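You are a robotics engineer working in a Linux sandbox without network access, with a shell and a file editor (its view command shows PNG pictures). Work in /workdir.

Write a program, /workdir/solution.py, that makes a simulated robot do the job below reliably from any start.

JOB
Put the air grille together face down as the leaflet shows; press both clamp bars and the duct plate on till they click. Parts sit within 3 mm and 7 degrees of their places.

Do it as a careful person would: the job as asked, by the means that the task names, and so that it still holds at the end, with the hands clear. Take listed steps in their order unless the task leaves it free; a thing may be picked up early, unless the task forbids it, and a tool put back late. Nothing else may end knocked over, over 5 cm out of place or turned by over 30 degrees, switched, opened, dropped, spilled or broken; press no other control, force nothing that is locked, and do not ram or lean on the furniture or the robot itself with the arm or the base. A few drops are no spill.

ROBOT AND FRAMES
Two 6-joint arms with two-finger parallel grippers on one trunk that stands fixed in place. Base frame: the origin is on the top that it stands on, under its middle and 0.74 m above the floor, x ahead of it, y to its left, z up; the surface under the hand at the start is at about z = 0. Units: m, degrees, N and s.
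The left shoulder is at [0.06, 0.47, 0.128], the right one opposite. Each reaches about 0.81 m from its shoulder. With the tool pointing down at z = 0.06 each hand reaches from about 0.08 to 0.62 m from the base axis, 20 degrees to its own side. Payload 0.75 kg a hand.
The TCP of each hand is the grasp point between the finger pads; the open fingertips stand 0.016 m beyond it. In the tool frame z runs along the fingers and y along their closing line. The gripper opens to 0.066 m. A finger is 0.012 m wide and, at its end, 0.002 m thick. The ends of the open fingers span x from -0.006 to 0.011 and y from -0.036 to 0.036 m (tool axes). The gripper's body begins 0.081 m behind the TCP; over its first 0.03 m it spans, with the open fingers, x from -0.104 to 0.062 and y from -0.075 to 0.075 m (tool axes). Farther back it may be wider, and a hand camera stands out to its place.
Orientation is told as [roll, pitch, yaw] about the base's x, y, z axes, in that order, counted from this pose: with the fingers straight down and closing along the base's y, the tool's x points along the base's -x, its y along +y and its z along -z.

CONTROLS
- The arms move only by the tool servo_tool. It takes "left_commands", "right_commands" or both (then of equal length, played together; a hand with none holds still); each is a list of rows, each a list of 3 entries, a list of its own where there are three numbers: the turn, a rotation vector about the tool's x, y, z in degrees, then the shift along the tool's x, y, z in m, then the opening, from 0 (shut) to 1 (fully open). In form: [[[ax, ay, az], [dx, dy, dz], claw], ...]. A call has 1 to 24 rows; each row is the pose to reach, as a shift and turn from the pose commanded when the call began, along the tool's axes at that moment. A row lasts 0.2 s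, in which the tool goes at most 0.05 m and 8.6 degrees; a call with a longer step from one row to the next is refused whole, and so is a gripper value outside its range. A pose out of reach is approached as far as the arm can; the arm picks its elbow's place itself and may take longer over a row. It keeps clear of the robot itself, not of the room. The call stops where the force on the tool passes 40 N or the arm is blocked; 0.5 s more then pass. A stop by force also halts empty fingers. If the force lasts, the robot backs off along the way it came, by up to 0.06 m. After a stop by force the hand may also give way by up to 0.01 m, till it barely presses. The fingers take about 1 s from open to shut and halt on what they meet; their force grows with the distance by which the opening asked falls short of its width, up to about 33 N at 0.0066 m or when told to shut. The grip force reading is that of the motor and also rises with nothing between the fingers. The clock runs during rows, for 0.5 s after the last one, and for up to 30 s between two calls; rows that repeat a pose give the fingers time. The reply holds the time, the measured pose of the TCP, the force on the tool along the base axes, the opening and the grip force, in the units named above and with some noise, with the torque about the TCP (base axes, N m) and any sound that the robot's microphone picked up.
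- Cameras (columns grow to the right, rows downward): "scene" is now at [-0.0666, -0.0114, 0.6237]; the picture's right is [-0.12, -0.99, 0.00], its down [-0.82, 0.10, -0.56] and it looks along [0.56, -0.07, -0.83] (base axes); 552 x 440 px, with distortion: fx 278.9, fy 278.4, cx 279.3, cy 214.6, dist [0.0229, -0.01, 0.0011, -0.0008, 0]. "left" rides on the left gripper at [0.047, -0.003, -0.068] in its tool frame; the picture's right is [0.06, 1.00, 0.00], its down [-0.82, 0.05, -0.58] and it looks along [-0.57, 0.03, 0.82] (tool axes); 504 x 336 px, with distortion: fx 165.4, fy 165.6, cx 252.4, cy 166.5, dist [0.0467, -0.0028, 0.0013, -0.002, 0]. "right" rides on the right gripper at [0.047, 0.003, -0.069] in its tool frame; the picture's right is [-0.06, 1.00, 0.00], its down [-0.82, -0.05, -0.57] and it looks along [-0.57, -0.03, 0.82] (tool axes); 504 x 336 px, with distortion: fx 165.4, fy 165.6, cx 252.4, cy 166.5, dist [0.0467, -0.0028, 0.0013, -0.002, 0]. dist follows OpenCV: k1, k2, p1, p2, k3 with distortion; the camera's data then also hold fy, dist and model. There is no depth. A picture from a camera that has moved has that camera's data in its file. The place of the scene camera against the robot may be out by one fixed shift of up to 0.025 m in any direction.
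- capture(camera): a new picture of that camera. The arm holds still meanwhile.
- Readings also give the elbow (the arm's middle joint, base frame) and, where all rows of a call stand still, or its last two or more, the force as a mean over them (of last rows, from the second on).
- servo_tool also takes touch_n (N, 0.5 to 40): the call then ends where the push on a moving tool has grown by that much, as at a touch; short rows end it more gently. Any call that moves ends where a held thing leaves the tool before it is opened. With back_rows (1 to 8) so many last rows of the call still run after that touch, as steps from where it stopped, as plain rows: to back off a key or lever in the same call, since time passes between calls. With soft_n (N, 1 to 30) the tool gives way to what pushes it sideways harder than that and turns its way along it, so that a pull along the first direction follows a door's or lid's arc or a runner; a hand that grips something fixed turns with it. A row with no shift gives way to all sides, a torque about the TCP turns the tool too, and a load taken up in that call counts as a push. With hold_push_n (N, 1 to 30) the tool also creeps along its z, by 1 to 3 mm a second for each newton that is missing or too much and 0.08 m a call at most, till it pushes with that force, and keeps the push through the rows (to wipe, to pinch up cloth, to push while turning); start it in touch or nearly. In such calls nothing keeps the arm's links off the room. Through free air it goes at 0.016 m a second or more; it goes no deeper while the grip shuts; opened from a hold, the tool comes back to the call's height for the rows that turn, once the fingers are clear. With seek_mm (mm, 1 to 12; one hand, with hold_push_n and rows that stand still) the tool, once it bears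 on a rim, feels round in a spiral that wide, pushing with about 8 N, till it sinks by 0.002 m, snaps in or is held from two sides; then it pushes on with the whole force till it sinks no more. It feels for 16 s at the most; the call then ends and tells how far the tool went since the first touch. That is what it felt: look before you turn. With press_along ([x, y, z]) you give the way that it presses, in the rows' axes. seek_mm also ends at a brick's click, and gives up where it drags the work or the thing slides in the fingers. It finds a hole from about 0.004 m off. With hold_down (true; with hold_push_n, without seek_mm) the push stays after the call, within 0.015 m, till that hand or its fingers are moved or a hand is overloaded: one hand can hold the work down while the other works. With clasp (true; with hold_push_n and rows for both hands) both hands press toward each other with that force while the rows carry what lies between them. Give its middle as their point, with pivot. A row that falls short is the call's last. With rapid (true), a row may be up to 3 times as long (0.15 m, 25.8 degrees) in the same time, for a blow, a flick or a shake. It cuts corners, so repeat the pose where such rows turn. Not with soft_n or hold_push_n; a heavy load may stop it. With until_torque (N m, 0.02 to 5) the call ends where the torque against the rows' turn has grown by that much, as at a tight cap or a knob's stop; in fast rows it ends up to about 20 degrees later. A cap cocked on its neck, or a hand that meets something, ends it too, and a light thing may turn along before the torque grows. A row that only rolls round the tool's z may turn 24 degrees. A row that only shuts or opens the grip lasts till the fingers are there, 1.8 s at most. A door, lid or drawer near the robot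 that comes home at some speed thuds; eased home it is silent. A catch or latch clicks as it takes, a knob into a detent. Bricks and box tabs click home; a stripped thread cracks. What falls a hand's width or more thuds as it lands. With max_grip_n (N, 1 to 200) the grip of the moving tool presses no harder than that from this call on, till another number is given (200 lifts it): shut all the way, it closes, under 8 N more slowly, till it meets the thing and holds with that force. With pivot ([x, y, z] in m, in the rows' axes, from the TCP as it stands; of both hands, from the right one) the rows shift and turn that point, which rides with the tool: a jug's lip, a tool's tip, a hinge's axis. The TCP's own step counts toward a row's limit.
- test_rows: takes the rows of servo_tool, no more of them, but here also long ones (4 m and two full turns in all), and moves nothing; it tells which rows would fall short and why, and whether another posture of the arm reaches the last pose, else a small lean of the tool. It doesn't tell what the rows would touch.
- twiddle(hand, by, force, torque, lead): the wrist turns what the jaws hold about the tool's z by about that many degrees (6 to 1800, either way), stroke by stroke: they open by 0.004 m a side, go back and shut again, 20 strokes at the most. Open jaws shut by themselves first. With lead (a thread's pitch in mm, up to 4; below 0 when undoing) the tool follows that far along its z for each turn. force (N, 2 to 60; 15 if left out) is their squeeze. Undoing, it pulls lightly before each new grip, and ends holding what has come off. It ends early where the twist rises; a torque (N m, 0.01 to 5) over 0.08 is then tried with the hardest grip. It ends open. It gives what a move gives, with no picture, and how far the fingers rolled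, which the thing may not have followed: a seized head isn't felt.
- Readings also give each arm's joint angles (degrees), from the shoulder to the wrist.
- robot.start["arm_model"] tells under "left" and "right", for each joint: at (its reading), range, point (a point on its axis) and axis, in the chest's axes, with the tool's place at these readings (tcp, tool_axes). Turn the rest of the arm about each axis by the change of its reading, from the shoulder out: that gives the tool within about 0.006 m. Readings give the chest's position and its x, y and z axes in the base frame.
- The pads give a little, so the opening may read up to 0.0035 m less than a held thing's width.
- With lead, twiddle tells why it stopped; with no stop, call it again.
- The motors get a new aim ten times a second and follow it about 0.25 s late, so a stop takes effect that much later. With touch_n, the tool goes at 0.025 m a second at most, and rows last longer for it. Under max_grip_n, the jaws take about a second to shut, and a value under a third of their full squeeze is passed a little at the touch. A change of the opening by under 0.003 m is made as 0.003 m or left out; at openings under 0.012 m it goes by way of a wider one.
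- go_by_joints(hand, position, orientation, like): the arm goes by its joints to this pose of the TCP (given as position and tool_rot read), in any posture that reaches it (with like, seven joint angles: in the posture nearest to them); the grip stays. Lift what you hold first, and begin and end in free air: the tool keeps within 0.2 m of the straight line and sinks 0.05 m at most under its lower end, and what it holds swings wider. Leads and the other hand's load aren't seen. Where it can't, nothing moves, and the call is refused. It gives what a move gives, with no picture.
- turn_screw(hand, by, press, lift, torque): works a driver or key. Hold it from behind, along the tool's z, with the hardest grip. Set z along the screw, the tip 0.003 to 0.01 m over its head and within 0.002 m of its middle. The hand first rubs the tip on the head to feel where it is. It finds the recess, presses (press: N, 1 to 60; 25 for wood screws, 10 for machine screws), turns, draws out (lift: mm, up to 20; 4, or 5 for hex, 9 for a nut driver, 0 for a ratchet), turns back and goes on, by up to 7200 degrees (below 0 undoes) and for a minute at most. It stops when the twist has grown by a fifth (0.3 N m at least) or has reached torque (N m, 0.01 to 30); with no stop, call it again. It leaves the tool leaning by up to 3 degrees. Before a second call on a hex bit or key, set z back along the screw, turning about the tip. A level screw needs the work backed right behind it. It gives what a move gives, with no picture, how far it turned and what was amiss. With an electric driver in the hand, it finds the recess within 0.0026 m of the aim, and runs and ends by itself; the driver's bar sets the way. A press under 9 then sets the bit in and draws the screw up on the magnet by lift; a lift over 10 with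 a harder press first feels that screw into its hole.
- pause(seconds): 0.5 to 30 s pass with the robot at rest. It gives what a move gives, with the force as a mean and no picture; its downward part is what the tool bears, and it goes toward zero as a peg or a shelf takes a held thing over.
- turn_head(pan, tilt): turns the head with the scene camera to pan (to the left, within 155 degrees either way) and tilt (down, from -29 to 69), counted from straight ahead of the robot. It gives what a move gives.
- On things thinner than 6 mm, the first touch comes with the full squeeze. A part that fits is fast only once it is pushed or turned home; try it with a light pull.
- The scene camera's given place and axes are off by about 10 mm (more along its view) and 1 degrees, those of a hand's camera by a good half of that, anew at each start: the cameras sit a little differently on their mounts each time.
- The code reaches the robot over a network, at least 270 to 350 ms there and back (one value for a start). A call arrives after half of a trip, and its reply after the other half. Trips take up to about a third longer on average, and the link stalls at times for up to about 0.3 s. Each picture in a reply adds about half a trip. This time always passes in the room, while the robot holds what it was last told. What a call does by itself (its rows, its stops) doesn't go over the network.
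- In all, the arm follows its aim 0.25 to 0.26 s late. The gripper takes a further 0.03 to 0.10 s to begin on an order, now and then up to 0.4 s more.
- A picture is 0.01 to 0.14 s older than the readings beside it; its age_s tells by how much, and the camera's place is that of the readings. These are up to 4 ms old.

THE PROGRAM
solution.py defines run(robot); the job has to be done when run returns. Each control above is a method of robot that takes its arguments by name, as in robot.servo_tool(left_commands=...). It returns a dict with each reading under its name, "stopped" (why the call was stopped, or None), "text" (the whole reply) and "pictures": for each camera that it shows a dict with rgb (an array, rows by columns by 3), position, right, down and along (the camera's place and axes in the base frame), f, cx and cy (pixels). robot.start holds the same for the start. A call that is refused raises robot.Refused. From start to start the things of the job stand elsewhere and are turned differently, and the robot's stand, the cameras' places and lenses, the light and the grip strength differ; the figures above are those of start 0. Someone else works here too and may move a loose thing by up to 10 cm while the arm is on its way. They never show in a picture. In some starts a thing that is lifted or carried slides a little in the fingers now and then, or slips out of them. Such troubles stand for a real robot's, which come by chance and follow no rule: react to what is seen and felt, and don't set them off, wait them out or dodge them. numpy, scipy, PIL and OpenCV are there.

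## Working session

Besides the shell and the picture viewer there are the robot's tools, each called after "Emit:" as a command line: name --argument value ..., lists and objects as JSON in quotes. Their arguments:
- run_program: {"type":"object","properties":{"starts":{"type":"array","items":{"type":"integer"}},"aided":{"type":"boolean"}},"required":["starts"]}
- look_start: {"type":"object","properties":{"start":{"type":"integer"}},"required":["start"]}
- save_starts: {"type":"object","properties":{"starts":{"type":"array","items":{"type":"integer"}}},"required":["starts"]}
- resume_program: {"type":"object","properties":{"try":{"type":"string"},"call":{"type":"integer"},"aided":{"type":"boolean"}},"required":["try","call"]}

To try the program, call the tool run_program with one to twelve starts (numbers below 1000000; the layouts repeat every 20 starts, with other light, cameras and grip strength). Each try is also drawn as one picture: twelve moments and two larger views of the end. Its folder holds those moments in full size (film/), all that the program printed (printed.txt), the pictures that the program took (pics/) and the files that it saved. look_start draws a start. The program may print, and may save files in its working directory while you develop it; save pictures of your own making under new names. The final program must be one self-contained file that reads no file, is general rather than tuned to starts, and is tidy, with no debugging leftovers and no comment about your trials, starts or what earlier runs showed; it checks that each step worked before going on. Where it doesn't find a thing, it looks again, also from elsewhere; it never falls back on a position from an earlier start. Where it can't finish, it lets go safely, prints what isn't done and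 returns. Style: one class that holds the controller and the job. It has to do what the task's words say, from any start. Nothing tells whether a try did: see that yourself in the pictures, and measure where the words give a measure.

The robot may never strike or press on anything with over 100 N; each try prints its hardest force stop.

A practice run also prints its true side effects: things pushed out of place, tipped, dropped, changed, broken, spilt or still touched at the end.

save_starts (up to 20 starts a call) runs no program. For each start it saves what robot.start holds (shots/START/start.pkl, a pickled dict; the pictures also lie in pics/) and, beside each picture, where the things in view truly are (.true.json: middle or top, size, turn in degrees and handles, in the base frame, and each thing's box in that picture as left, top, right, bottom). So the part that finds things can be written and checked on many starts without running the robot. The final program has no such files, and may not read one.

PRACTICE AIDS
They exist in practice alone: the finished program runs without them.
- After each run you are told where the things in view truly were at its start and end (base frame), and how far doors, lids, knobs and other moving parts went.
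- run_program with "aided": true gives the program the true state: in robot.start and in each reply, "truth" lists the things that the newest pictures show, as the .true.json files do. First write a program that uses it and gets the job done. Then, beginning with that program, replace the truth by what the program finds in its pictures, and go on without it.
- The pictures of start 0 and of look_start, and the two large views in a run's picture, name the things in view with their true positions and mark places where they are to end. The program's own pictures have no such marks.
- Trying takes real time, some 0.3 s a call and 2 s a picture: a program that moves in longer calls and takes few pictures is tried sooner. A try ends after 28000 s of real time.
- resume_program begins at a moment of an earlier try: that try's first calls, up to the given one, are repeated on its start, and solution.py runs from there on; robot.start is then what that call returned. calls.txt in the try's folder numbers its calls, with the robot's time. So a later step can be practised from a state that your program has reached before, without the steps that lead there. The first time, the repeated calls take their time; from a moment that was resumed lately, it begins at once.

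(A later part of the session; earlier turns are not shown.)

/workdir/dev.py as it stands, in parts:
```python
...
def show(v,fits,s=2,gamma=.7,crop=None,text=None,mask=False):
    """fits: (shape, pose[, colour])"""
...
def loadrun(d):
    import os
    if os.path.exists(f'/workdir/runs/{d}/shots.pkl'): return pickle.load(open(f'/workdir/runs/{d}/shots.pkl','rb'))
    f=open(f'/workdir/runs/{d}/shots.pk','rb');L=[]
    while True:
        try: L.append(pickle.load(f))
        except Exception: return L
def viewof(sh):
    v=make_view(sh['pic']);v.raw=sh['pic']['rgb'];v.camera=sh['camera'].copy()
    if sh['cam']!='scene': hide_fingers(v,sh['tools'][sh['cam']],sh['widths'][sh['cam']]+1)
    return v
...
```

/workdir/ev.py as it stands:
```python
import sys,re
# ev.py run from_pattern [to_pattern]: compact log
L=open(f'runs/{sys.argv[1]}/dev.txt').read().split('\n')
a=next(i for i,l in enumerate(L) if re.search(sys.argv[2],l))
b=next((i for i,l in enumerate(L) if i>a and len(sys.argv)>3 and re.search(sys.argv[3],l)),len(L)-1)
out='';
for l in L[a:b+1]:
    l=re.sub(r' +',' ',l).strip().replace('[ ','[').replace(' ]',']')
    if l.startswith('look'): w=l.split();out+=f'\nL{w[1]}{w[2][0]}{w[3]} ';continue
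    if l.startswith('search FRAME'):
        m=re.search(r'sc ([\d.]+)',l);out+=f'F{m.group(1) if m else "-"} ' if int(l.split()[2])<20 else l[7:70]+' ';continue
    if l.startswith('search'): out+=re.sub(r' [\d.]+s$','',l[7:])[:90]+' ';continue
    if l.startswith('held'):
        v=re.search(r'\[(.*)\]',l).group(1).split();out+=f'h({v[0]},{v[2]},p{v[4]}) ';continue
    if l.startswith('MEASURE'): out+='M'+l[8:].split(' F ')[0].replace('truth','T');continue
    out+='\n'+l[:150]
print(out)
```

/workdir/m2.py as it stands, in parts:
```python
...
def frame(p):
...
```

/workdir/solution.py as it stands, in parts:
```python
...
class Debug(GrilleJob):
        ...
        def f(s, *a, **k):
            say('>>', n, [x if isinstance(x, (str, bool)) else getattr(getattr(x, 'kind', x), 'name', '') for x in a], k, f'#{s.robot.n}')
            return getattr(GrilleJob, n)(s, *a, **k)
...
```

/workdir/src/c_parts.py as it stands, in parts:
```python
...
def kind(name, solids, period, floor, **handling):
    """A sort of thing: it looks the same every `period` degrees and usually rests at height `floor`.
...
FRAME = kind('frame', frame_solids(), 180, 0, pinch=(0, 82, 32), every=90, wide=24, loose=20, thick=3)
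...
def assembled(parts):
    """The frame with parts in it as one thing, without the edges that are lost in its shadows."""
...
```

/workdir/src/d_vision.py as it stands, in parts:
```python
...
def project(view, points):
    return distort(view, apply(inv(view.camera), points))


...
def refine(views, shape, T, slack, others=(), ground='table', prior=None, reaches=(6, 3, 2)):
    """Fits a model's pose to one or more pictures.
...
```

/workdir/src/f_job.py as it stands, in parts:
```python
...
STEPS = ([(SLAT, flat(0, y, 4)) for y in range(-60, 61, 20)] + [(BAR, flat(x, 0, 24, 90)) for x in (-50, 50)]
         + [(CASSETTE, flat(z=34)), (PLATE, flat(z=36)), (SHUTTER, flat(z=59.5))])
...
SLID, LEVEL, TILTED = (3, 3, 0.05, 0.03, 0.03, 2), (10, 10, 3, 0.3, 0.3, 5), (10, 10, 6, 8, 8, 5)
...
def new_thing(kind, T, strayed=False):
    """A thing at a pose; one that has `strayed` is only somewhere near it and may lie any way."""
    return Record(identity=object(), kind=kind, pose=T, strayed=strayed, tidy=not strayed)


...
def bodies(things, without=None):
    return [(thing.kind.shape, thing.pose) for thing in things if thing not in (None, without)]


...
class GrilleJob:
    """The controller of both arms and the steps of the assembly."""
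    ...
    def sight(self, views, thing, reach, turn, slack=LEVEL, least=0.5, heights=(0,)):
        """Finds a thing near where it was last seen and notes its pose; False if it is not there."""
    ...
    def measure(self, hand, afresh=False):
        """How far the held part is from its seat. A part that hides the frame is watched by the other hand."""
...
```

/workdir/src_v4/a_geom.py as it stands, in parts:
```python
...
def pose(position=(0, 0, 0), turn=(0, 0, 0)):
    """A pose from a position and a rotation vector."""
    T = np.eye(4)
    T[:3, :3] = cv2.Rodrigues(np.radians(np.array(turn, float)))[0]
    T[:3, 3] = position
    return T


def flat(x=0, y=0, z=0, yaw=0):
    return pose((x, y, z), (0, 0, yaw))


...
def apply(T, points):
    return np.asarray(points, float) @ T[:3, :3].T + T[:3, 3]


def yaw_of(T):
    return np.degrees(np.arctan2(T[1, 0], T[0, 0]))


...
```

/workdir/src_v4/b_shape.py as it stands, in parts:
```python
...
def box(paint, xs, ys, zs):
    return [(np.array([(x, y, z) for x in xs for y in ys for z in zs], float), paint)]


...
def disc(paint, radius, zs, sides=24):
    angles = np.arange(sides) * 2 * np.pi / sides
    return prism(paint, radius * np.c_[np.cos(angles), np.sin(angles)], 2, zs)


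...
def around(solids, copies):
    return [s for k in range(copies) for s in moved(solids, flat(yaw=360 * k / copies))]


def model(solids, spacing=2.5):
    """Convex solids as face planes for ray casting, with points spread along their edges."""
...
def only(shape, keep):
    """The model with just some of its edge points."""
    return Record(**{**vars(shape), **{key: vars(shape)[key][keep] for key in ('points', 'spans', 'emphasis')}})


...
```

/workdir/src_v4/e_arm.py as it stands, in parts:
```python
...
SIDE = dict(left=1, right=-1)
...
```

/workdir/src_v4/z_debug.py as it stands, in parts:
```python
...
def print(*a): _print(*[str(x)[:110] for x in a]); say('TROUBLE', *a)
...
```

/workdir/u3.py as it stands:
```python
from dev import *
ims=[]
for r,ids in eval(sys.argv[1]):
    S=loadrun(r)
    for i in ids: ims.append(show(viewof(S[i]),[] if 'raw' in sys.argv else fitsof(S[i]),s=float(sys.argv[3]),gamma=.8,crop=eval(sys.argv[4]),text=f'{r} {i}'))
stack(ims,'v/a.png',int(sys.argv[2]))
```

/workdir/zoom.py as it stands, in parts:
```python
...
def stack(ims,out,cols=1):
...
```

```bash
cd /workdir; python ev.py 023_start46 "look 50 " "look 66 " | cut -c1-200; echo ======; python ev.py 023_start45 "look 94 " "look 106 " | cut -c1-200; echo ======;  python ev.py 023_start47 "PLAN left BAR" "PLAN right PLATE" | cut -c1-200
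```

```text
L50l#190 F0.63 h(1.4,6.6,p-10.5) M[-0.1 1.1 47.7 0.4 -10.3 -0.] T [0. 0.6 40.] yaw 0 tilt 1
L51l#196 F0.71 h(-0.,0.,p-0.) M[0.1 0.3 44.1 0. 0.4 0.1] T [0. 0.6 37.] yaw 1 tilt 11
L52l#198 F0.70 h(-2.6,-6.2,p10.5) M[-2.9 2.1 24.8 0.2 10.7 0.1] T [-0.2 1.6 24.] yaw 1 tilt 11
L53l#205 F0.62 h(0.1,0.3,p-0.5) M[-1.6 1.2 41.3 0.2 -0.5 -0.] T [2. 1.1 40.] yaw 0 tilt 1
L54l#210 F0.64 h(0.,0.,p-0.) M[0.1 -0.1 43.3 -0. 0.1 -0.] T [3.4 -0.6 42.] yaw 0 tilt 1
L55l#212 F0.62 h(0.,0.,p0.) M[1.3 -1.5 34.6 -0.3 -0.3 -0.3] T [4.6 -1.3 36.] yaw 0 tilt 3
L56l#217 F0.58 h(-0.,-0.,p-0.) M[-0.9 -0.1 8.1 -0.6 -0.7 -0.3] T [2.2 0.1 17.] yaw 0 tilt 16
TROUBLE the slat did not go in
>> free_hands [] {'let_go': False} #217
>> find_frame [] {} #220
L57r#223 FRAME 120 sc 0.81 d [0.2 0.9 0.1 0.3 -0.5 -0.3] [0.59, 0.56] 4. 
L58l#226 F0.76 h(1.,-0.,p-0.) M[11.2 0.6 56.2 0.2 -0.6 -0.5] T [12.4 0.6 65.] yaw 0 tilt 16
L59l#230 F0.63 h(1.7,10.1,p-16.) M[1.4 0.9 54.1 0.2 -15.9 0.1] T [2.2 0.1 53.] yaw 0 tilt 15
L60l#232 F0.69 h(-0.1,-0.3,p0.5) M[-0.4 1. 42.6 0.5 0.9 0.1] T [2.2 0.1 42.] yaw 0 tilt 1
L61l#236 F0.69 h(-0.,-0.,p0.) M[-0.1 0.4 42.7 0.1 -0.1 0.] T [2.2 0.1 42.] yaw 0 tilt 1
L62l#238 F0.67 h(0.7,2.5,p-4.) M[-0.1 0.4 34.9 0.2 -4. 0.1] T [2.2 0.1 34.] yaw 0 tilt 4
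L63l#245 F0.69 h(-0.1,-0.3,p0.5) M[-0.6 1.6 43. 0.2 0.7 0.3] T [0. 0.6 43.] yaw 0 tilt 1
L64l#251 F0.69 h(0.,0.,p-0.) M[-0.5 1.3 40.7 0.2 -0. 0.1] T [0. 0.6 40.] yaw 0 tilt 1
L65l#257 F0.70 h(0.,0.,p0.) M[0.1 0.7 43.3 0.1 0.1 -0.] T [1. 0.9 43.] yaw 0 tilt 1
L66l#259 
======

L94l#362 F0.66 
L95l#364 F0.39 
TROUBLE the frame is not where it was
>> free_hands [] {'let_go': False} #364
>> find_frame [] {} #368
L96l#371 FRAME 120 sc 0.57 d [0. -0.2 2. 0.5 0.5 -0.2] [0.36, 0.34] 17.0 
L97l#374 F0.66 
L98l#376 F0.45 PLATE 15 sc 0.52 d [1.3 -1.4 -3.7 -0.2 1.1 1.2] [0.44] M[3.8 -1.6 20.6 -0.8 1.3 1.5] T [3. 0. 22.] yaw 2 tilt 1
L99l#382 F0.69 PLATE 15 sc 0.61 d [-0.2 -1.2 -0. -0.2 -0.2 -0.3] [] M[0.6 -0.5 7.6 -0.2 -0.2 -0.3] T [0. 1. 9.] yaw 0 tilt 0
L100l#385 F0.68 PLATE 15 sc 0.57 d [0.4 0.2 -0.2 -0.3 -0.2 0.] [] M[0.8 -1. 0. -0.5 -0.2 -0.1] T [0. 0. 2.] yaw 0 tilt 0
#388 servo_tool !! ['heard: snap'] {'hold_push_n': 18}
pressed [1.7 3.2 -1.8] [-2.9, -5.4, 2.0]
grip right 16 -> 16.1 #390 0.1
L101r#394 F0.74 PLATE 1 sc 0.77 d [0. -0.1 0.2 0.1 0.3 0.2] [] 
CHECK duct plate [0. -0.1 0.2 0.1 0.3 0.2] truth [0. 0. 0.] yaw 0 tilt 0 True
L102l#398 SHUTTER 20 sc 0.41 d [4.7 -24. -8.5 8.5 -7.4 2.8] [0.37] 
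L103l#401 
L104l#403 
L105l#405 F0.41 SHUTTER 120 sc 0.69 d [-1.5 -28. 9.5 -2. 0.4 -4.9] [0.57, 0.57] 
>> HUNT True SHUTTER [471.4 314.4 28.5] yaw 66 tilt 2 truth [469. 320. 28.] yaw 67.0 tilt 0
L106l#407 
======

PLAN left BAR 7 lean 10 at [422.6 326.8 7.6 0. 0. 91.] tidy True
L60l#216 BAR 6 sc 0.66 d [1.3 -0.1 2. 0. -0.2 0.2] [] 
grip left 0 -> 10.9 #222 32.6
L61l#225 F0.78 h(0.2,0.5,p0.8) M[-8.3 1.8 39.5 -0.2 0.3 -0.2] T [-8. 1.4 40.] yaw 0 tilt 1
L62l#229 F0.71 h(0.,-0.2,p-0.2) M[1. -0.8 22.8 0.1 0.1 -0.1] T [0.5 -1.2 22.] yaw 0 tilt 0
L63l#234 F0.71 h(0.,0.,p0.) M[0.1 0.6 24.6 0.1 0.1 0.2] T [0.4 -0.2 24.] yaw 0 tilt 0
L64l#236 F0.69 h(-0.,0.,p-0.) M[0.7 -0.9 11.4 -0.2 -0.1 -0.] T [0.5 -1.2 11.] yaw 0 tilt 1
L65l#238 F0.69 h(-0.1,0.8,p1.2) M[-0.2 0. 2.8 0.2 0.9 -0.1] T [-0.6 -0.4 1.] yaw 0 tilt 0
grip left 20 -> 19.8 #239 0.0
grip left 0 -> 10.9 #245 32.7
#248 servo_tool !! ['heard: snap'] {'hold_push_n': 18}
pressed [1.6 -3.6 -1.8] [-0.8, 1.8, 5.9]
grip left 20 -> 19.8 #250 0.0
L66l#254 F0.74 BAR 1 sc 0.71 d [0.2 0.8 -0.3 -0.3 -0.3 -0.] [] 
CHECK clamp bar [0.2 0.8 -0.3 -0.3 -0.3 -0.] truth [0.2 0.8 0.] yaw 0 tilt 0 True
L67l#256 BAR 20 sc 0.74 d [3.6 2.1 -1.6 -0. 0.1 1.5] [0.58] 
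PLAN left BAR 8 lean 10 at [454.6 327.9 7.4 0. 0. 91.2] tidy True
L68l#258 BAR 6 [] 
TROUBLE the clamp bar is not where it was
>> free_hands [] {'let_go': False} #258
>> find_frame [] {} #261
L69l#263 FRAME 120 sc 0.68 d [-2. -0.2 -0.3 -0.2 -0.1 0.1] [0.53, 0.49]  
L70l#266 
L71l#268 
L72l#270 F0.57 BAR 120 sc 0.66 d [36.2 41.5 9.1 0.4 -0.5 -4.2] [0.34, 0.32] 
>> HUNT True BAR [412.4 363.2 14.1] yaw 87 tilt 1 truth [417. 355. 14.] yaw -4.0 tilt 0
L73l#273 BAR 20 sc 0.72 d [-0.1 2.5 0.7 -0. -0.1 0.1] [] 
PLAN left BAR 8 lean 10 at [410. 363.3 9.8 0.8 -0.2 87.1] tidy False
L74l#275 BAR 6 sc 0.69 d [0.2 -0.6 0.6 -0. -0.2 -0.] [] 
grip left 0 -> 10.9 #277 33.1
L75l#280 F0.73 h(0.,0.,p0.) M[-9.3 -0.1 37.6 -0.3 0.2 0.2] T [-9.6 0.6 36.] yaw 0 tilt 1
L76l#286 F0.64 h(-0.,0.2,p0.2) M[1.6 -1.6 26.4 -0.5 0.5 0.1] T [1. -1.6 25.] yaw 0 tilt 1
L77l#292 F0.64 h(0.,0.,p0.) M[-0.2 1.6 28.3 0.1 -0.2 -0.3] T [-0.7 2.2 27.] yaw 0 tilt 0
L78l#298 F0.65 h(-0.,0.,p0.) M[0.9 -0.8 26.1 -0.1 -0.1 0.] T [0.8 -0.6 24.] yaw 0 tilt 0
L79l#300 F0.64 h(-0.,0.2,p0.3) M[-0.6 0.1 12.3 -0.5 -0.3 -0.1] T [-0.4 0.2 11.] yaw 0 tilt 0
L80l#302 F0.60 h(-0.1,0.9,p1.5) M[-0.3 0.4 3.6 0.1 1.1 0.1] T [-0.5 1.2 1.] yaw 0 tilt 0
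grip left 20 -> 19.8 #303 0.0
grip left 0 -> 10.9 #305 33.3
#308 servo_tool !! ['heard: snap'] {'hold_push_n': 18}
pressed [1.6 -2.9 -1.5] [-1.1, 1.6, 3.7]
grip left 20 -> 19.8 #310 0.0
L81l#314 F0.70 BAR 1 sc 0.69 d [0.2 -0.2 -0.3 0. -0.2 -0.] [] 
CHECK clamp bar [0.2 -0.2 -0.3 0. -0.2 -0.] truth [-0.2 -0.8 0.] yaw 0 tilt 0 True
L82r#317 CASSETTE 20 sc 0.76 d [-1.4 -1.2 -0.2 -0.1 0.2 -0.] [] 
PLAN right CASSETTE 9 lean 10 at [272.9 -183.6 8.8 -0.1 0.2 -8.9] tidy True
L83r#319 CASSETTE 6 sc 0.75 d [1.1 -0.4 0.6 0.4 -0.3 -0.1] [] 
grip right 0 -> 20.5 #322 33.0
L84l#325 F0.51 
L85l#327 F0.46 CASSETTE 15 sc 0.54 d [-0.4 2. 3. 0.6 -0.4 0.6] [] M[-2. 1.3 26.3 -0.2 -0.1 1.1] T [0.2 -1. 24.] yaw 1 tilt 1
L86l#330 F0.50 CASSETTE 15 sc 0.51 d [-1. 0.7 0.4 -0.2 0.3 -0.1] [] M[-0.5 0.7 15.3 -0.1 0.3 -0.1] T [2.3 -1.6 12.] yaw 0 tilt 1
L87l#333 F0.58 CASSETTE 15 sc 0.52 d [2.5 -1.4 -0.8 0.1 -2.8 -0.4] [] M[3. 1.2 7.1 0.9 -3.2 -0.2] T [4.1 -0.3 5.] yaw -1 tilt 4
TROUBLE the filter cassette did not go in
>> free_hands [] {'let_go': False} #333
>> find_frame [] {} #337
L88l#340 FRAME 120 sc 0.62 d [-0.5 2.7 -0.4 -0.3 0. -0.5] [0.5, 0.47] 7. 
L89l#343 F0.53 
L90l#345 F0.41 CASSETTE 15 sc 0.53 d [-3. 1. -4.9 1.1 2.9 -2.6] [] M[-6. -0.3 16.9 0.4 3.3 -2.3] T [-2.4 -3.5 14.] yaw -3 tilt 3
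L91l#348 F0.51 CASSETTE 15 sc 0.52 d [1.2 -0. -0. 0.2 -0.2 -0.1] [] M[0.6 -0.5 13.7 -0.1 -0.1 -0.1] T [3.6 -3.4 11.] yaw -1 tilt 1
L92l#351 F0.57 CASSETTE 15 sc 0.52 d [1.7 -0.7 -0.4 0.2 -2.6 -0.2] [] M[3. 1.8 7. 0.9 -3. -0.1] T [4.1 -0.3 5.] yaw -1 tilt 4
TROUBLE the filter cassette did not go in
>> free_hands [] {'let_go': True} #351
>> put_back ['right'] {} #355
grip right 36 -> 35.6 #361 0.0
>> find_frame [] {} #362
L93l#365 FRAME 120 sc 0.63 d [-0.1 2.7 -0.6 -0.3 -0. -0.5] [0.5, 0.47] 7 
L94r#368 
L95r#370 
L96r#372 F0.55 CASSETTE 120 sc 0.62 d [-0.6 0.8 7.4 0.2 0.4 -1.] [0.42, 0.36] 
>> HUNT True CASSETTE [275. -183.1 19.4] yaw -10 tilt 0 truth [270. -189. 21.] yaw -101.0 tilt 0
L97r#374 CASSETTE 20 sc 0.76 d [0.1 -1.1 2.2 -0. -0.4 -0.2] [] 
PLAN right CASSETTE 9 lean 10 at [274.8 -184.2 9.6 0.1 -0.1 -10.1] tidy False
L98r#376 CASSETTE 6 sc 0.79 d [-0.1 -1.7 -0.2 0. 0. -0.1] [] 
grip right 0 -> 20.5 #379 33.1
L99l#382 F0.51 
L100l#384 F0.46 CASSETTE 15 sc 0.52 d [-0.1 2.5 2.4 0.5 -0.3 0.7] [] M[-1.9 -1.1 23.3 -0.6 0. 0.9] T [0.5 -3. 22.] yaw 0 tilt 1
L101l#388 F0.45 CASSETTE 15 sc 0.51 d [-1. 1.4 0.6 -0.1 0.3 -0.1] [] M[-0.4 0.9 16.3 -0.1 0.3 -0.1] T [2.5 -2.6 14.] yaw 0 tilt 1
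L102l#391 F0.55 CASSETTE 15 sc 0.62 d [4. -4. -2.6 -0.1 0. -0.1] [] M[1.7 -2.1 0.4 0.3 0. 0.1] T [0.2 -1. 0.] yaw 0 tilt 0
grip right 36 -> 35.6 #392 0.1
L103r#395 F0.67 CASSETTE 1 sc 0.68 d [0.3 0.2 -0.5 -0.2 -0.7 -0.1] [] 
CHECK filter cassette [0.3 0.2 -0.5 -0.2 -0.7 -0.1] truth [0.2 -1. 0.] yaw 0 tilt 0 True
L104r#398 PLATE 20 sc 0.77 d [-7.7 1.2 1.7 1. -0.4 -0.1] [] 
PLAN right PLATE 10 lean 0 at [500.4 -200.9 10.7 1. -0.4 1.9] tidy True
```

```bash
cd /workdir; python u3.py "[('023_start47',(84,86,87)),('023_start45',(95,))]" 2 2.2 "(110,40,400,260)"
```

```text
(no output)
```

View /workdir/v/a.png

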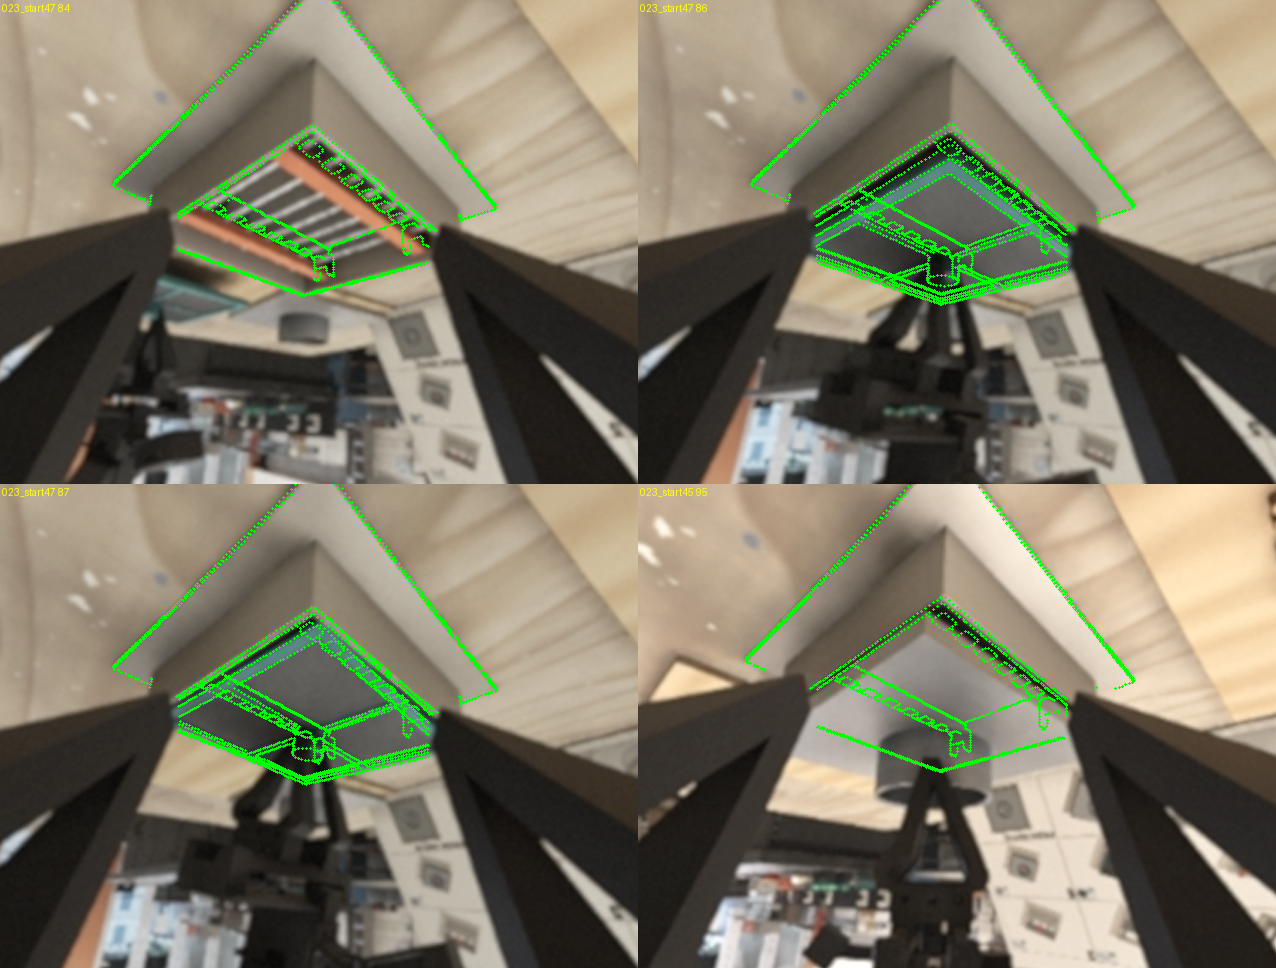

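```bash
cd /workdir; cat > c1.py <<'E'
from dev import *
import re,os,multiprocessing as mp
exec(open('src/f_job.py').read())
def T_of(t): return flat(*np.array(t['centre'][:2])*1000,t['centre'][2]*1000-t['size'][2]*500,t['yaw']+90*('bar' in t['name']))
def cases(pref,name):
    for d in sorted(sum([glob.glob(f'runs/{p}*') for p in pref],[])):
        r=os.path.basename(d);S=loadrun(r)
        for i,sh in enumerate(S):
            if sh['held'] and sh['cam'] not in sh['held'] and sh['cam']!='scene' and any(f[0]==name for f in sh['fits']) and list(sh['held'].values())[0][0]==name: yield r,i,sh
def job_of(sh):
    j=GrilleJob.__new__(GrilleJob)
    j.arms={h:Record(held=None) for h in SIDE}
    j.fitted=[Record(kind=globals()[n],seat=T) for n,T in sh['fitted']]
    j.frame=new_thing(assembled(j.fitted) if j.fitted else FRAME,sh['frame'])
    j.loose=[];j.tool=lambda h:sh['tools'][h]
    for h,(n,T) in sh['held'].items():
        p=new_thing(globals()[n],sh['tools'][h]@T);p.in_hand=T;p.seat=STEPS[len(j.fitted)][1];j.arms[h].held=p;j.part=p;j.hand=h
    j.view=viewof(sh);j.look=lambda c:j.view
    return j
def truth_rel(sh,name,frame):
    F=[t for t in sh['truth'] if t['name']=='grille frame'];P=[t for t in sh['truth'] if t['name'].endswith(name)]
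    if not F or not P: return None,None
    F=T_of(F[0]);F=F@flat(yaw=180*round((yaw_of(frame)-yaw_of(F))/180))
    P=min(P,key=lambda t:norm(np.array(t['centre'][:2])*1000-F[:2,3]))
    return inv(F)@T_of(P),P['tilt']
def one(c):
    r,i,sh=c;j=job_of(sh);p=j.part;kin=p.pose.copy()
    try: j.measure(j.hand)
    except Trouble as t: return f'{r[4:]} {i} {t}'
    R,tilt=truth_rel(sh,p.kind.name,j.frame.pose)
    if R is None: return ''
    eye=apply(inv(j.frame.pose),j.view.camera[:3,3]);A=flat(yaw=np.degrees(np.arctan2(-eye[1],-eye[0])))
    e=lambda P:A[:3,:3].T@((inv(j.frame.pose)@P)[:3,3]-R[:3,3])
    return f'{r[4:]} {i} z{R[2,3]:.0f} err {e(p.pose).round(1)} prior {e(kin).round(1)} fz {j.frame.pose[2,3]:.1f} t{tilt}'
if __name__=='__main__':
    for t in mp.Pool(2).map(one,list(cases(['022','023'],sys.argv[1])),1): print(t)
E
python c1.py CASSETTE
```

```text
start3 77 z59 err [-3.   0.7  2. ] prior [-1.8 -0.1  2. ] fz -0.3 t1
start3 78 z45 err [-3.3  0.3  1.8] prior [-2.7  1.1  1.6] fz -0.3 t1
start3 79 z34 err [-0.2 -0.   0.6] prior [-3.4 -0.4  1.8] fz -0.3 t0
start40 76 z57 err [-3.6 -0.3  2.2] prior [-1.2 -1.1  5.2] fz -3.8 t1
start40 77 z45 err [-3.7 -0.3  2.8] prior [-3.1  0.7  2.2] fz -3.8 t1
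start40 78 z44 err [-2.7  0.   2.6] prior [-3.8 -0.7  3.1] fz -3.7 t1
start40 79 z34 err [-0.3 -0.1  1.3] prior [-3.1  0.2  2.7] fz -3.7 t0
start41 96 z58 err [-3.3 -0.1  2.1] prior [-2.1 -3.7  2.9] fz -2.1 t0
start41 97 z49 err [-3.7 -0.6  2.7] prior [-2.8 -0.5  2.3] fz -2.1 t1
start41 98 z47 err [-4.3 -0.3  2.6] prior [-4.3  0.3  1.9] fz -2.1 t1
start41 99 z34 err [ 1.6 -0.4  0.6] prior [-3.4 -1.4  3.5] fz -2.1 t0
start42 78 z56 err [-1.2  0.1  1.5] prior [ 0.3 -0.8  2.7] fz -2.3 t1
start42 79 z44 err [-0.4  0.   0.9] prior [-1.2  0.7  1.6] fz -2.3 t1
start42 80 z45 err [-1.4  0.1  1.5] prior [-0.4 -0.1  1.9] fz -2.3 t1
start42 81 z47 err [-0.6 -0.3  1.2] prior [-1.7 -0.4  0.9] fz -2.3 t1
start42 82 z34 err [ 1.7  0.2 -0. ] prior [-1.6 -0.3  1.4] fz -2.3 t0
start44 90 z58 err [-1.3  0.2  1.3] prior [0.1 0.1 2.9] fz -1.8 t1
start44 91 z45 err [-2.6 -0.4  1.8] prior [-1.9 -0.3  1.6] fz -1.8 t0
start44 92 z34 err [0.3 0.1 0.8] prior [-2.6  0.1  2.3] fz -1.8 t0
start45 88 z58 err [-2.1 -1.   2.1] prior [-2.  -0.3  2.2] fz -1.4 t1
start45 89 z45 err [-2.  -0.8  2. ] prior [-2.1 -0.7  2.5] fz -1.4 t1
start45 90 z34 err [2.4 0.1 0.1] prior [-2.2  0.5  1.9] fz -1.3 t0
start46 108 z60 err [-2.4 -0.6  1.7] prior [-2.2 -1.3  0.3] fz -0.8 t1
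start46 109 z47 err [-2.9 -0.9  2.5] prior [-2.1 -1.1  1.9] fz -0.8 t1
start46 110 z34 err [ 0.4 -1.   1.1] prior [-2.3 -1.   2.5] fz -0.8 t0
start47 85 z58 err [-3.1  0.1  2.4] prior [-1.3 -1.  -0.7] fz 0.3 t1
start47 86 z46 err [-3.6 -0.3  3.3] prior [-2.4 -0.1  2.9] fz 0.3 t1
start47 87 z39 err [-1.9  0.2  2.1] prior [-4.6 -0.6  2.9] fz 0.2 t4
start47 90 z48 err [-4.7 -0.3  2.9] prior [-1.9  1.3  7.7] fz 0.2 t3
start47 91 z45 err [-4.2 -0.1  2.7] prior [-5.1 -0.9  2.7] fz 0.2 t1
start47 92 z39 err [-2.3  0.7  2. ] prior [-4.  -0.1  2.4] fz 0.2 t4
start47 100 z56 err [-3.  -0.4  1.3] prior [-1.1 -2.1 -1.1] fz 0.4 t1
start47 101 z48 err [-4.6  0.4  2.3] prior [-2.8  0.1  1.7] fz 0.4 t1
start47 102 z34 err [1.9 0.3 0.4] prior [-3.8  0.3  3. ] fz 0.4 t0
start48 80 z55 err [-3.7 -0.8  3. ] prior [-3.  -0.9  2.8] fz -2.4 t1
start48 81 z45 err [-4.6 -0.6  3. ] prior [-4.   0.4  3.8] fz -2.4 t0
start48 82 z35 err [ 0.7 -0.3  0.1] prior [-4.3 -1.   1.7] fz -2.4 t0
start49 77 z55 err [-3.1 -0.4  2.3] prior [-1.7  0.1  2.7] fz -1.9 t1
start49 78 z44 err [-3.1  0.4  2.6] prior [-3.1  0.1  2.6] fz -1.9 t1
start49 79 z34 err [-0.1 -0.3  1.1] prior [-2.8 -1.   2.2] fz -1.9 t0
start50 77 z58 err [-1.  -1.   1.8] prior [ 1.5 -0.6  1.4] fz -0.5 t1
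start50 78 z46 err [-1.9 -0.8  1.7] prior [-2.3 -1.1  1.6] fz -0.5 t1
start50 79 z34 err [ 0.8 -0.6  0.7] prior [-1.3 -0.3  1.8] fz -0.5 t0
```

```bash
cd /workdir; cat > c2.py <<'E'
from c1 import *
ims=[]
for r,i in eval(sys.argv[1]):
    sh=loadrun(r)[i];j=job_of(sh);p=j.part;j.measure(j.hand)
    R,tilt=truth_rel(sh,p.kind.name,j.frame.pose);P=p.pose.copy();P[:3,3]=(j.frame.pose@R)[:3,3]
    c=project(j.view,apply(P,(0,0,0)));crop=(c[0]-80,c[1]-52,c[0]+80,c[1]+32)
    im=show(j.view,[],s=4,crop=crop,gamma=.7);ims.append(im)
    ims.append(show(j.view,[(p.kind.shape,P)],s=4,crop=crop,gamma=.7))
stack(ims,'v/a.png',2)
E
python c2.py "[('023_start48',80),('023_start40',76),('023_start41',98)]"
```

```text
(no output)
```

View /workdir/v/a.png

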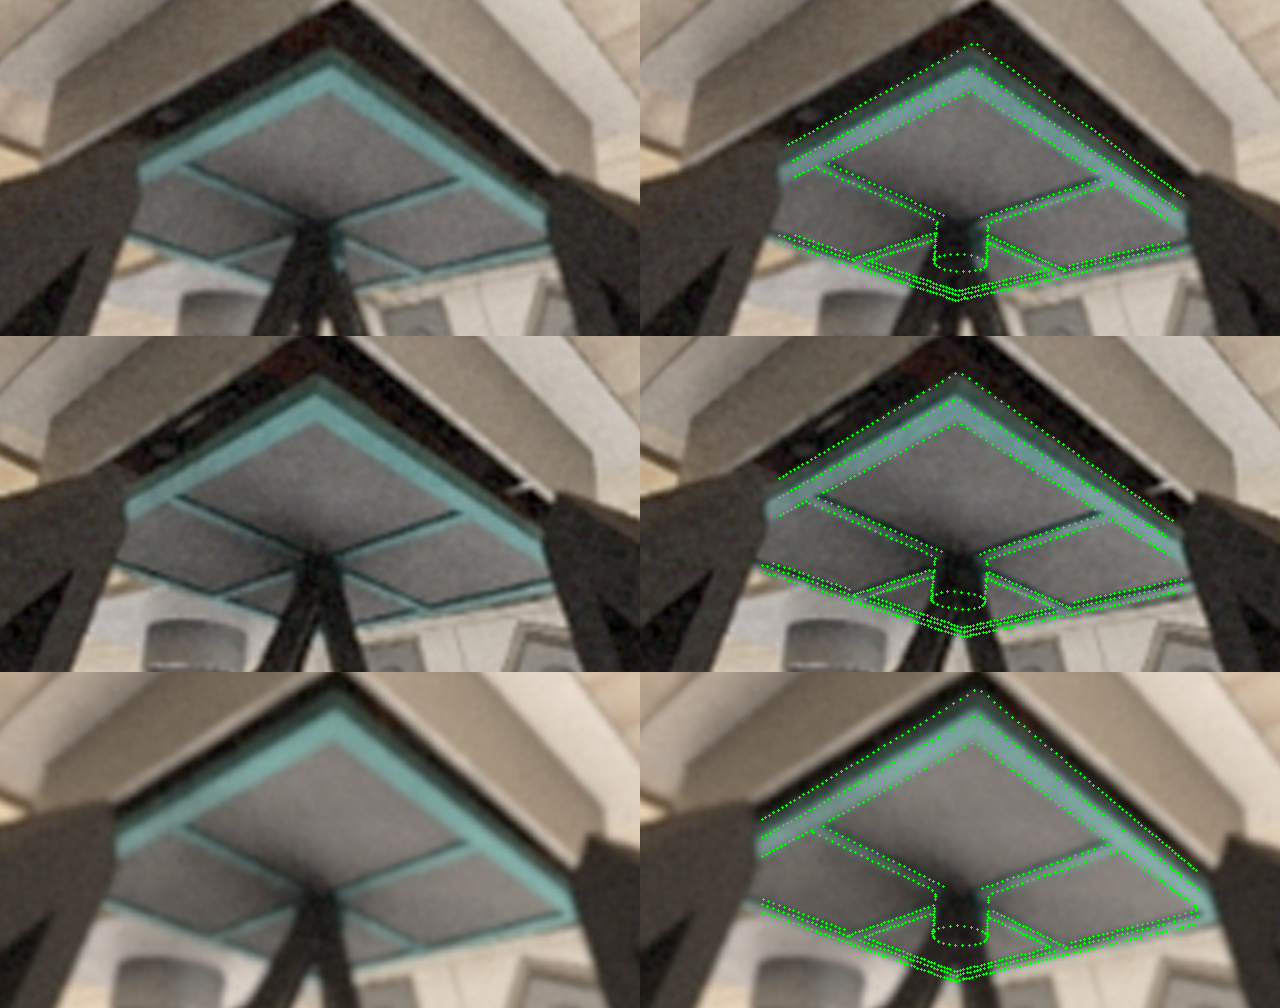

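```bash
cd /workdir; cat > c3.py <<'E'
from c1 import *
import c1
C=list(cases(['022','023'],'CASSETTE'))
def prep(c):
    r,i,sh=c;j=job_of(sh);j.sight([j.view],j.frame,6,2,SLID,0.3);R,tilt=truth_rel(sh,'cassette',j.frame.pose)
    eye=apply(inv(j.frame.pose),j.view.camera[:3,3]);A=flat(yaw=np.degrees(np.arctan2(-eye[1],-eye[0])))
    return j,R,A
J=[prep(c) for c in C]
def solids(top=8,bot=0,half=79,inner=71.5,mesh=5.6,cw=2.9):
    q=box('teal',(-half,inner),(inner,half),(bot,top))+box('teal',(10,inner),(-cw,cw),(1,top))
    return around(q,4)+disc('teal',11,(1,24))+box('mesh',(-inner,inner),(-inner,inner),(1,mesh))
def test(a):
    name,shape=a;E=[]
    for j,R,A in J:
        P=j.part.pose.copy();P[:3,3]=(j.frame.pose@R)[:3,3]+(1,1,1)
        f=refine([j.view],shape,P,(10,10,6,3,3,5),bodies([j.frame]),reaches=(7,4,3,2))
        E.append(np.r_[A[:3,:3].T@((inv(j.frame.pose)@f.pose)[:3,3]-R[:3,3]),f.score,R[2,3]])
    E=np.array(E);hi=E[:,4]>41
    return f'{name:18} up {E[hi,:4].mean(0)} sd {E[hi,:3].std(0)} | seated {E[~hi,:4].mean(0)} sd {E[~hi,:3].std(0)}'
def nobot(s): return only(s,s.points[:,2]>0.5)
def noknob(s): return only(s,s.points[:,2]<8.6)
def toponly(s): return only(s,abs(s.points[:,2]-8)<.1)
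V=[('now',model(solids())),('nobot',nobot(model(solids()))),('noknob',noknob(model(solids()))),('nobot noknob',noknob(nobot(model(solids())))),('toponly',toponly(model(solids()))),('bot1.5',model(solids(bot=1.5))),('top9',model(solids(top=9,mesh=6.6))),('half80',model(solids(half=79.7,inner=72.2))),('mesh4',model(solids(mesh=4))),('mesh7',model(solids(mesh=7)))]
for t in mp.Pool(2).map(test,V,1): print(t)
E
python c3.py
```

```text
now                up [-2.74 -0.26  2.11  0.62] sd [1.11 0.44 0.57] | seated [ 0.52 -0.09  0.77  0.67] sd [1.28 0.42 0.62]
nobot              up [-2.23 -0.25  1.9   0.62] sd [1.03 0.43 0.51] | seated [ 0.47 -0.08  0.79  0.67] sd [1.37 0.43 0.66]
noknob             up [-2.79 -0.27  2.13  0.65] sd [1.15 0.45 0.58] | seated [ 0.54 -0.09  0.76  0.71] sd [1.25 0.42 0.61]
nobot noknob       up [-2.29 -0.26  1.92  0.65] sd [1.04 0.44 0.52] | seated [ 0.49 -0.09  0.78  0.71] sd [1.34 0.41 0.65]
toponly            up [-2.35 -0.3   2.06  0.67] sd [1.07 0.44 0.55] | seated [ 0.46 -0.1   0.91  0.73] sd [1.35 0.38 0.68]
bot1.5             up [-1.55 -0.24  1.56  0.58] sd [3.15 0.52 1.31] | seated [ 1.06 -0.08  0.54  0.67] sd [0.89 0.44 0.39]
top9               up [-1.77 -0.25  0.72  0.62] sd [1.11 0.43 0.55] | seated [ 0.48 -0.09 -0.21  0.67] sd [1.34 0.42 0.64]
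half80             up [-0.7  -0.26  1.22  0.61] sd [1.14 0.44 0.57] | seated [ 2.74 -0.14 -0.39  0.67] sd [1.27 0.45 0.64]
mesh4              up [-2.79 -0.26  2.29  0.62] sd [1.11 0.43 0.56] | seated [ 0.36 -0.09  1.03  0.68] sd [1.31 0.38 0.64]
mesh7              up [-1.6  -0.28  0.09  0.49] sd [2.31 0.54 1.16] | seated [ 5.84  0.05 -3.92  0.57] sd [1.   0.52 0.57]
```

```bash
cd /workdir; sed -i "s/^V=.*/V=[('top9 nobot',nobot(model(solids(top=9,mesh=6.6)))),('9 79.4',model(solids(top=9,mesh=6.6,half=79.4,inner=71.9))),('9 79.5',model(solids(top=9,mesh=6.5,half=79.5,inner=72))),('8.5 79.5',model(solids(top=8.5,mesh=6,half=79.5,inner=72))),('8.5 79.5 71.5',model(solids(top=8.5,mesh=6,half=79.5,inner=71.5))),('8.5 79.5 bot.7',model(solids(top=8.5,mesh=6,half=79.5,inner=72,bot=.7))),('9 79.5 nobot',nobot(model(solids(top=9,mesh=6.5,half=79.5,inner=72)))),('9 79 72',model(solids(top=9,mesh=6.5,half=79,inner=72)))]/" c3.py; python c3.py; python c1.py PLATE
```

```text
top9 nobot         up [-2.26 -0.26  0.91  0.62] sd [1.02 0.43 0.51] | seated [ 0.48 -0.09 -0.21  0.67] sd [1.33 0.42 0.64]
9 79.4             up [-0.59 -0.26  0.21  0.61] sd [1.12 0.43 0.55] | seated [ 1.71 -0.13 -0.87  0.67] sd [1.37 0.44 0.68]
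9 79.5             up [-0.3  -0.26  0.09  0.62] sd [1.11 0.43 0.54] | seated [ 2.05 -0.14 -1.04  0.67] sd [1.35 0.44 0.67]
8.5 79.5           up [-0.84 -0.25  0.8   0.62] sd [1.12 0.43 0.55] | seated [ 2.05 -0.14 -0.54  0.67] sd [1.35 0.44 0.67]
8.5 79.5 71.5      up [-1.05 -0.24  0.92  0.64] sd [1.01 0.42 0.52] | seated [ 1.26 -0.1  -0.11  0.68] sd [1.25 0.42 0.61]
8.5 79.5 bot.7     up [-1.87 -0.25  1.22  0.61] sd [1.69 0.49 0.78] | seated [ 2.82 -0.13 -0.86  0.67] sd [1.15 0.46 0.44]
9 79.5 nobot       up [-0.74 -0.26  0.25  0.62] sd [1.05 0.43 0.51] | seated [ 2.05 -0.14 -1.04  0.67] sd [1.34 0.45 0.66]
9 79 72            up [-1.51 -0.27  0.59  0.59] sd [1.22 0.45 0.58] | seated [ 1.28 -0.13 -0.63  0.65] sd [1.24 0.42 0.63]
start3 88 z55 err [-0.6 -1.2 -1. ] prior [-0.5 -0.2  1.3] fz 1.3 t1
start3 89 z49 err [-0.5 -0.1 -0.6] prior [-0.2 -0.4 -0.2] fz 1.3 t0
start3 90 z38 err [-0.7 -0.1 -1.6] prior [-0.7  0.3 -1.1] fz 1.3 t0
start40 84 z53 err [-0.3 -1.2 -1.5] prior [-0.9 -2.6  4.4] fz -1.5 t1
start40 85 z48 err [ 0.6 -0.2 -1. ] prior [ 0.2  0.8 -0.4] fz -1.6 t1
start40 86 z37 err [ 0.8 -0.6 -1.4] prior [ 0.2 -1.8 -1.5] fz -1.6 t0
start41 104 z56 err [ 0.9 -1.9 -1.4] prior [ 1.4 -4.3  1.3] fz -0.5 t0
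start41 105 z48 err [-1.1 -1.4 -0.5] prior [ 0.8 -1.1 -1.2] fz -0.5 t0
start41 106 z45 err [ 0.4 -1.5 -1.2] prior [-0.6 -2.9 -0.7] fz -0.5 t1
start41 107 z46 err [-0.4 -1.5 -1.3] prior [ 0.8  0.3 -1.7] fz -0.5 t1
start41 108 z48 err [-0.2 -1.7 -1.4] prior [-0.1 -1.3 -0.9] fz -0.5 t1
start41 109 z38 err [-0.1 -0.6 -1.4] prior [-1.3 -0.6 -1.6] fz -0.5 t1
start42 87 z56 err [ 0.8 -0.5 -1.7] prior [ 2.1 -3.2  2.9] fz -0.8 t1
start42 88 z46 err [ 1.8  0.5 -1.9] prior [ 1.2  0.2 -1.2] fz -0.8 t0
start42 89 z38 err [ 0.5  0.4 -1.3] prior [ 1.2  0.3 -1.9] fz -0.8 t0
start44 97 z57 err [ 0.3 -0.4 -1.8] prior [0.6 0.7 2.6] fz 0.1 t0
start44 98 z49 err [ 0.1 -0.2 -1.1] prior [ 1.1 -0.6 -1.3] fz 0.1 t0
start44 99 z46 err [ 0.5 -0.1 -1.6] prior [-0.5 -0.7 -1.4] fz 0.1 t0
start44 100 z45 err [ 1.8  0.  -1.6] prior [ 1.1 -0.2 -1.4] fz 0.1 t1
start44 101 z39 err [ 0.7 -0.1 -2. ] prior [ 1.1  0.5 -2. ] fz 0.1 t0
start45 98 z58 err [ 1.6 -0.6 -1.3] prior [-0.2 -0.5  2.2] fz -0.2 t1
start45 99 z45 err [ 1.6 -0.6 -1.4] prior [ 0.9  0.3 -1.4] fz -0.2 t0
start45 100 z38 err [ 1.1 -0.1 -1.9] prior [ 1.1 -0.5 -1.8] fz -0.2 t0
start46 115 z58 err [-1.3 -0.7 -0.1] prior [-1.8 -2.2  0.8] fz 0.1 t1
start46 116 z46 err [ 0.5  0.1 -0.4] prior [-0.4  0.1 -0. ] fz 0.1 t0
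start46 117 z37 err [-0.7  0.3  0.1] prior [-0.5  0.2 -0.2] fz 0.1 t0
start47 125 z65 err [ 2.  -0.2 -3.1] prior [-1.8 -0.7 -0.9] fz 2.5 t1
start47 126 z54 err [ 3.7  0.5 -3.5] prior [ 1.8  0.4 -3. ] fz 2.5 t0
start47 127 z54 err [ 4.3 -0.2 -3.6] prior [ 4.1 -0.2 -3.5] fz 2.5 t1
start47 128 z44 err [ 2.4  0.4 -3.3] prior [ 3.4  0.1 -3.5] fz 2.5 t0
start47 130 z73 err [ 4.8  0.2 -5.8] prior [  2.7   1.  -10.3] fz 4.2 t3
start47 131 z55 err [ 4.5  0.5 -5.3] prior [ 4.3 -0.3 -5.5] fz 4.2 t1
start47 132 z56 err [ 4.1 -0.3 -4.7] prior [ 3.7 -0.3 -5. ] fz 4.2 t1
start47 133 z42 err [ 4.6 -0.1 -5.2] prior [ 5.1 -0.1 -4.8] fz 4.2 t0
start48 87 z56 err [ 1.1 -1.1 -2.2] prior [-0.1 -0.3  1.3] fz 0.2 t1
start48 88 z47 err [ 1.5  0.3 -2.4] prior [ 0.8  0.7 -2.6] fz 0.2 t0
start48 89 z37 err [ 1.8 -0.4 -2.1] prior [ 1.  -0.7 -1.5] fz 0.2 t0
start49 84 z55 err [ 1.6 -0.3 -0.9] prior [ 1.7 -1.9  2.4] fz 0.0 t1
start49 85 z48 err [ 1.4 -0.5 -1.8] prior [ 1.7 -0.  -1.1] fz 0.0 t0
start49 86 z38 err [ 2.  -0.5 -2.3] prior [ 1.7 -0.5 -2.1] fz 0.0 t0
start50 84 z56 err [ 1.3 -1.1 -2. ] prior [ 2.6 -1.8  3.5] fz 1.4 t1
start50 85 z49 err [ 0.5 -0.8 -1.7] prior [ 0.6 -0.2 -2.1] fz 1.4 t0
start50 86 z49 err [ 0.6 -0.6 -1.6] prior [ 0.6 -0.8 -1.7] fz 1.4 t0
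start50 87 z38 err [ 0.4 -0.1 -2. ] prior [ 0.2  0.2 -1.6] fz 1.3 t0
```

```bash
cd /workdir; python ev.py 023_start47 "PLAN right PLATE" "CHECK duct" | cut -c1-200; cat > c4.py <<'E'
from c1 import *
ims=[]
for r,i in eval(sys.argv[1]):
    sh=loadrun(r)[i];j=job_of(sh);v=j.view
    F=[T for n,T,sc,a in sh['fits'] if n=='FRAME'];B=[(j.frame.kind.shape,F[0])]+[(globals()[n].shape,T,(255,0,255)) for n,T,sc,a in sh['fits'] if n!='FRAME']
    ims.append(show(v,[],s=2.2,crop=(110,10,400,200),gamma=.8));ims.append(show(v,B,s=2.2,crop=(110,10,400,200),gamma=.8))
stack(ims,'v/a.png',2)
E
python c4.py "[('023_start47',129),('023_start47',131)]"
```

```text
PLAN right PLATE 10 lean 0 at [500.4 -200.9 10.7 1. -0.4 1.9] tidy True
L105r#400 PLATE 6 sc 0.70 d [-0.7 -0.7 -0.2 -0.1 0.2 -0.] [] 
grip right 0 -> 2.1 #402 33.2
L106l#405 F0.58 
L107l#407 F0.31 
TROUBLE the frame is not where it was
>> free_hands [] {'let_go': False} #407
>> find_frame [] {} #411
L108l#415 FRAME 120 sc 0.56 d [-0.8 1.5 1.1 -0.1 0. -0.4] [0.37, 0.33] 17 
L109l#418 F0.59 
L110l#421 F0.30 
TROUBLE the frame is not where it was
>> free_hands [] {'let_go': True} #421
>> put_back ['right'] {} #425
grip right 16 -> 15.6 #434 0.1
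>> find_frame [] {} #435
L111l#438 FRAME 120 sc 0.55 d [-1.3 1.4 1.3 -0. 0.1 -0.4] [0.38, 0.33] 17 
L112r#441 
L113r#443 
L114r#445 F0.75 PLATE 120 sc 0.53 d [0.5 2.2 10.3 1.1 -0.6 3.6] [0.29, 0.29] 
>> HUNT True PLATE [500.3 -199.3 33.3] yaw 5 tilt 1 truth [495. -204. 32.] yaw -85.0 tilt 0
L115r#447 PLATE 20 sc 0.77 d [-0.2 0.2 0.5 -0.3 0.4 0.3] [] 
PLAN right PLATE 10 lean 0 at [500.3 -198.7 10.7 0.8 -0.2 5.7] tidy False
L116r#449 PLATE 6 sc 0.71 d [-0.2 -0.1 -0.4 0.1 0. -0.] [] 
grip right 0 -> 2.1 #451 33.0
L117l#454 F0.58 
#455 servo_tool !! ['stopped in row 7 (right hand): the held thing left the tool; the commanded pose is now the measured one'] {}
TROUBLE stopped in row 7 (right hand): the held thing left the tool; the commanded pose is now the measured one
>> free_hands [] {'let_go': False} #455
>> find_frame [] {} #459
L118l#462 FRAME 120 sc 0.56 d [-0.8 0.8 1. -0. 0.1 -0.5] [0.36, 0.33] 17. 
L119r#465 
L120r#467 
L121r#469 F0.74 PLATE 120 sc 0.51 d [-24.9 -43.5 9.1 0.3 -1.4 -13.7] [0.27, 0.24] 
>> HUNT True PLATE [457.3 -151.2 32.1] yaw 19 tilt 1 truth [452. -156. 32.] yaw -72.0 tilt 0
L122r#471 PLATE 20 sc 0.78 d [-1.2 0.1 1.6 0.3 1. -0.3] [] 
PLAN right PLATE 10 lean 0 at [456.5 -151.1 10.7 0.9 -0.2 19.2] tidy False
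L123r#473 PLATE 6 sc 0.76 d [-0.8 -0.3 -0.4 -0. 0.2 0.] [] 
grip right 0 -> 2.9 #475 33.5
L124l#478 F0.57 
L125l#480 F0.45 PLATE 15 sc 0.54 d [-2.4 -3.1 -2.2 -0.1 0.7 -2.3] [0.47] M[-2.6 -1.5 25.9 -0.2 0.5 -2.6] T [-1. -0.2 29.] yaw -3 tilt 1
L126l#483 F0.51 PLATE 15 sc 0.56 d [-1.3 -1.5 -0.4 -0.4 0.4 0.5] [] M[-1.6 -0.9 14.5 -0.4 0.6 0.4] T [0.6 2.1 18.] yaw 0 tilt 0
L127l#485 F0.53 PLATE 15 sc 0.59 d [-0.1 -0.1 -0.1 -0.2 -0. -0.2] [] M[0.4 -0.2 14.4 -0.3 0. -0.4] T [3.6 2.7 18.] yaw -1 tilt 1
L128l#488 F0.55 PLATE 15 sc 0.53 d [0.9 0.5 0.2 -0. 0.3 0.1] [] M[1. 1.5 4.7 0.1 0.2 0.1] T [2.4 3.5 8.] yaw 0 tilt 0
pressed [2.7 2.2 -7.5] [-0.6, -2.3, 3.8]
L129l#500 F0.55 
L130l#502 F0.52 PLATE 15 sc 0.46 d [-2. -0.9 4.5 -1.5 2.1 -0.1] [] M[-1.6 -1.1 31.2 -1.6 1.9 -0.1] T [1.6 2.3 37.] yaw 0 tilt 3
L131l#508 F0.53 PLATE 15 sc 0.54 d [0.4 -0.7 0.3 -0.8 0.1 0.] [] M[-0.2 -1. 13.7 -0.8 0.2 -0.1] T [2.6 2.5 19.] yaw 0 tilt 1
L132l#513 F0.51 PLATE 15 sc 0.52 d [-0.3 -0.3 0.3 -0.2 -0.1 -0.1] [0.49] M[-0.5 -0.2 15.3 -0.3 0. -0.1] T [2.6 2.5 20.] yaw 0 tilt 1
L133l#516 F0.55 PLATE 15 sc 0.50 d [0.2 0.3 -0.4 0.3 0.2 -0.] [0.42] M[-1.8 -0.9 0.8 0.3 0.6 -0.2] T [1.6 2.3 6.] yaw 0 tilt 0
#520 servo_tool !! ['heard: snap'] {'hold_push_n': 22}
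pressed [1.9 1.8 -6.3] [-2.3, -5.9, 2.8]
grip right 16 -> 16.1 #522 0.0
L134r#526 F0.75 PLATE 1 sc 0.75 d [-0.1 -0.1 0.2 -0. 0.3 0.1] [] 
CHECK duct plate [-0.1 -0.1 0.2 -0. 0.3 0.1] truth [-0. 0. 0.] yaw 0 tilt 0 True
```

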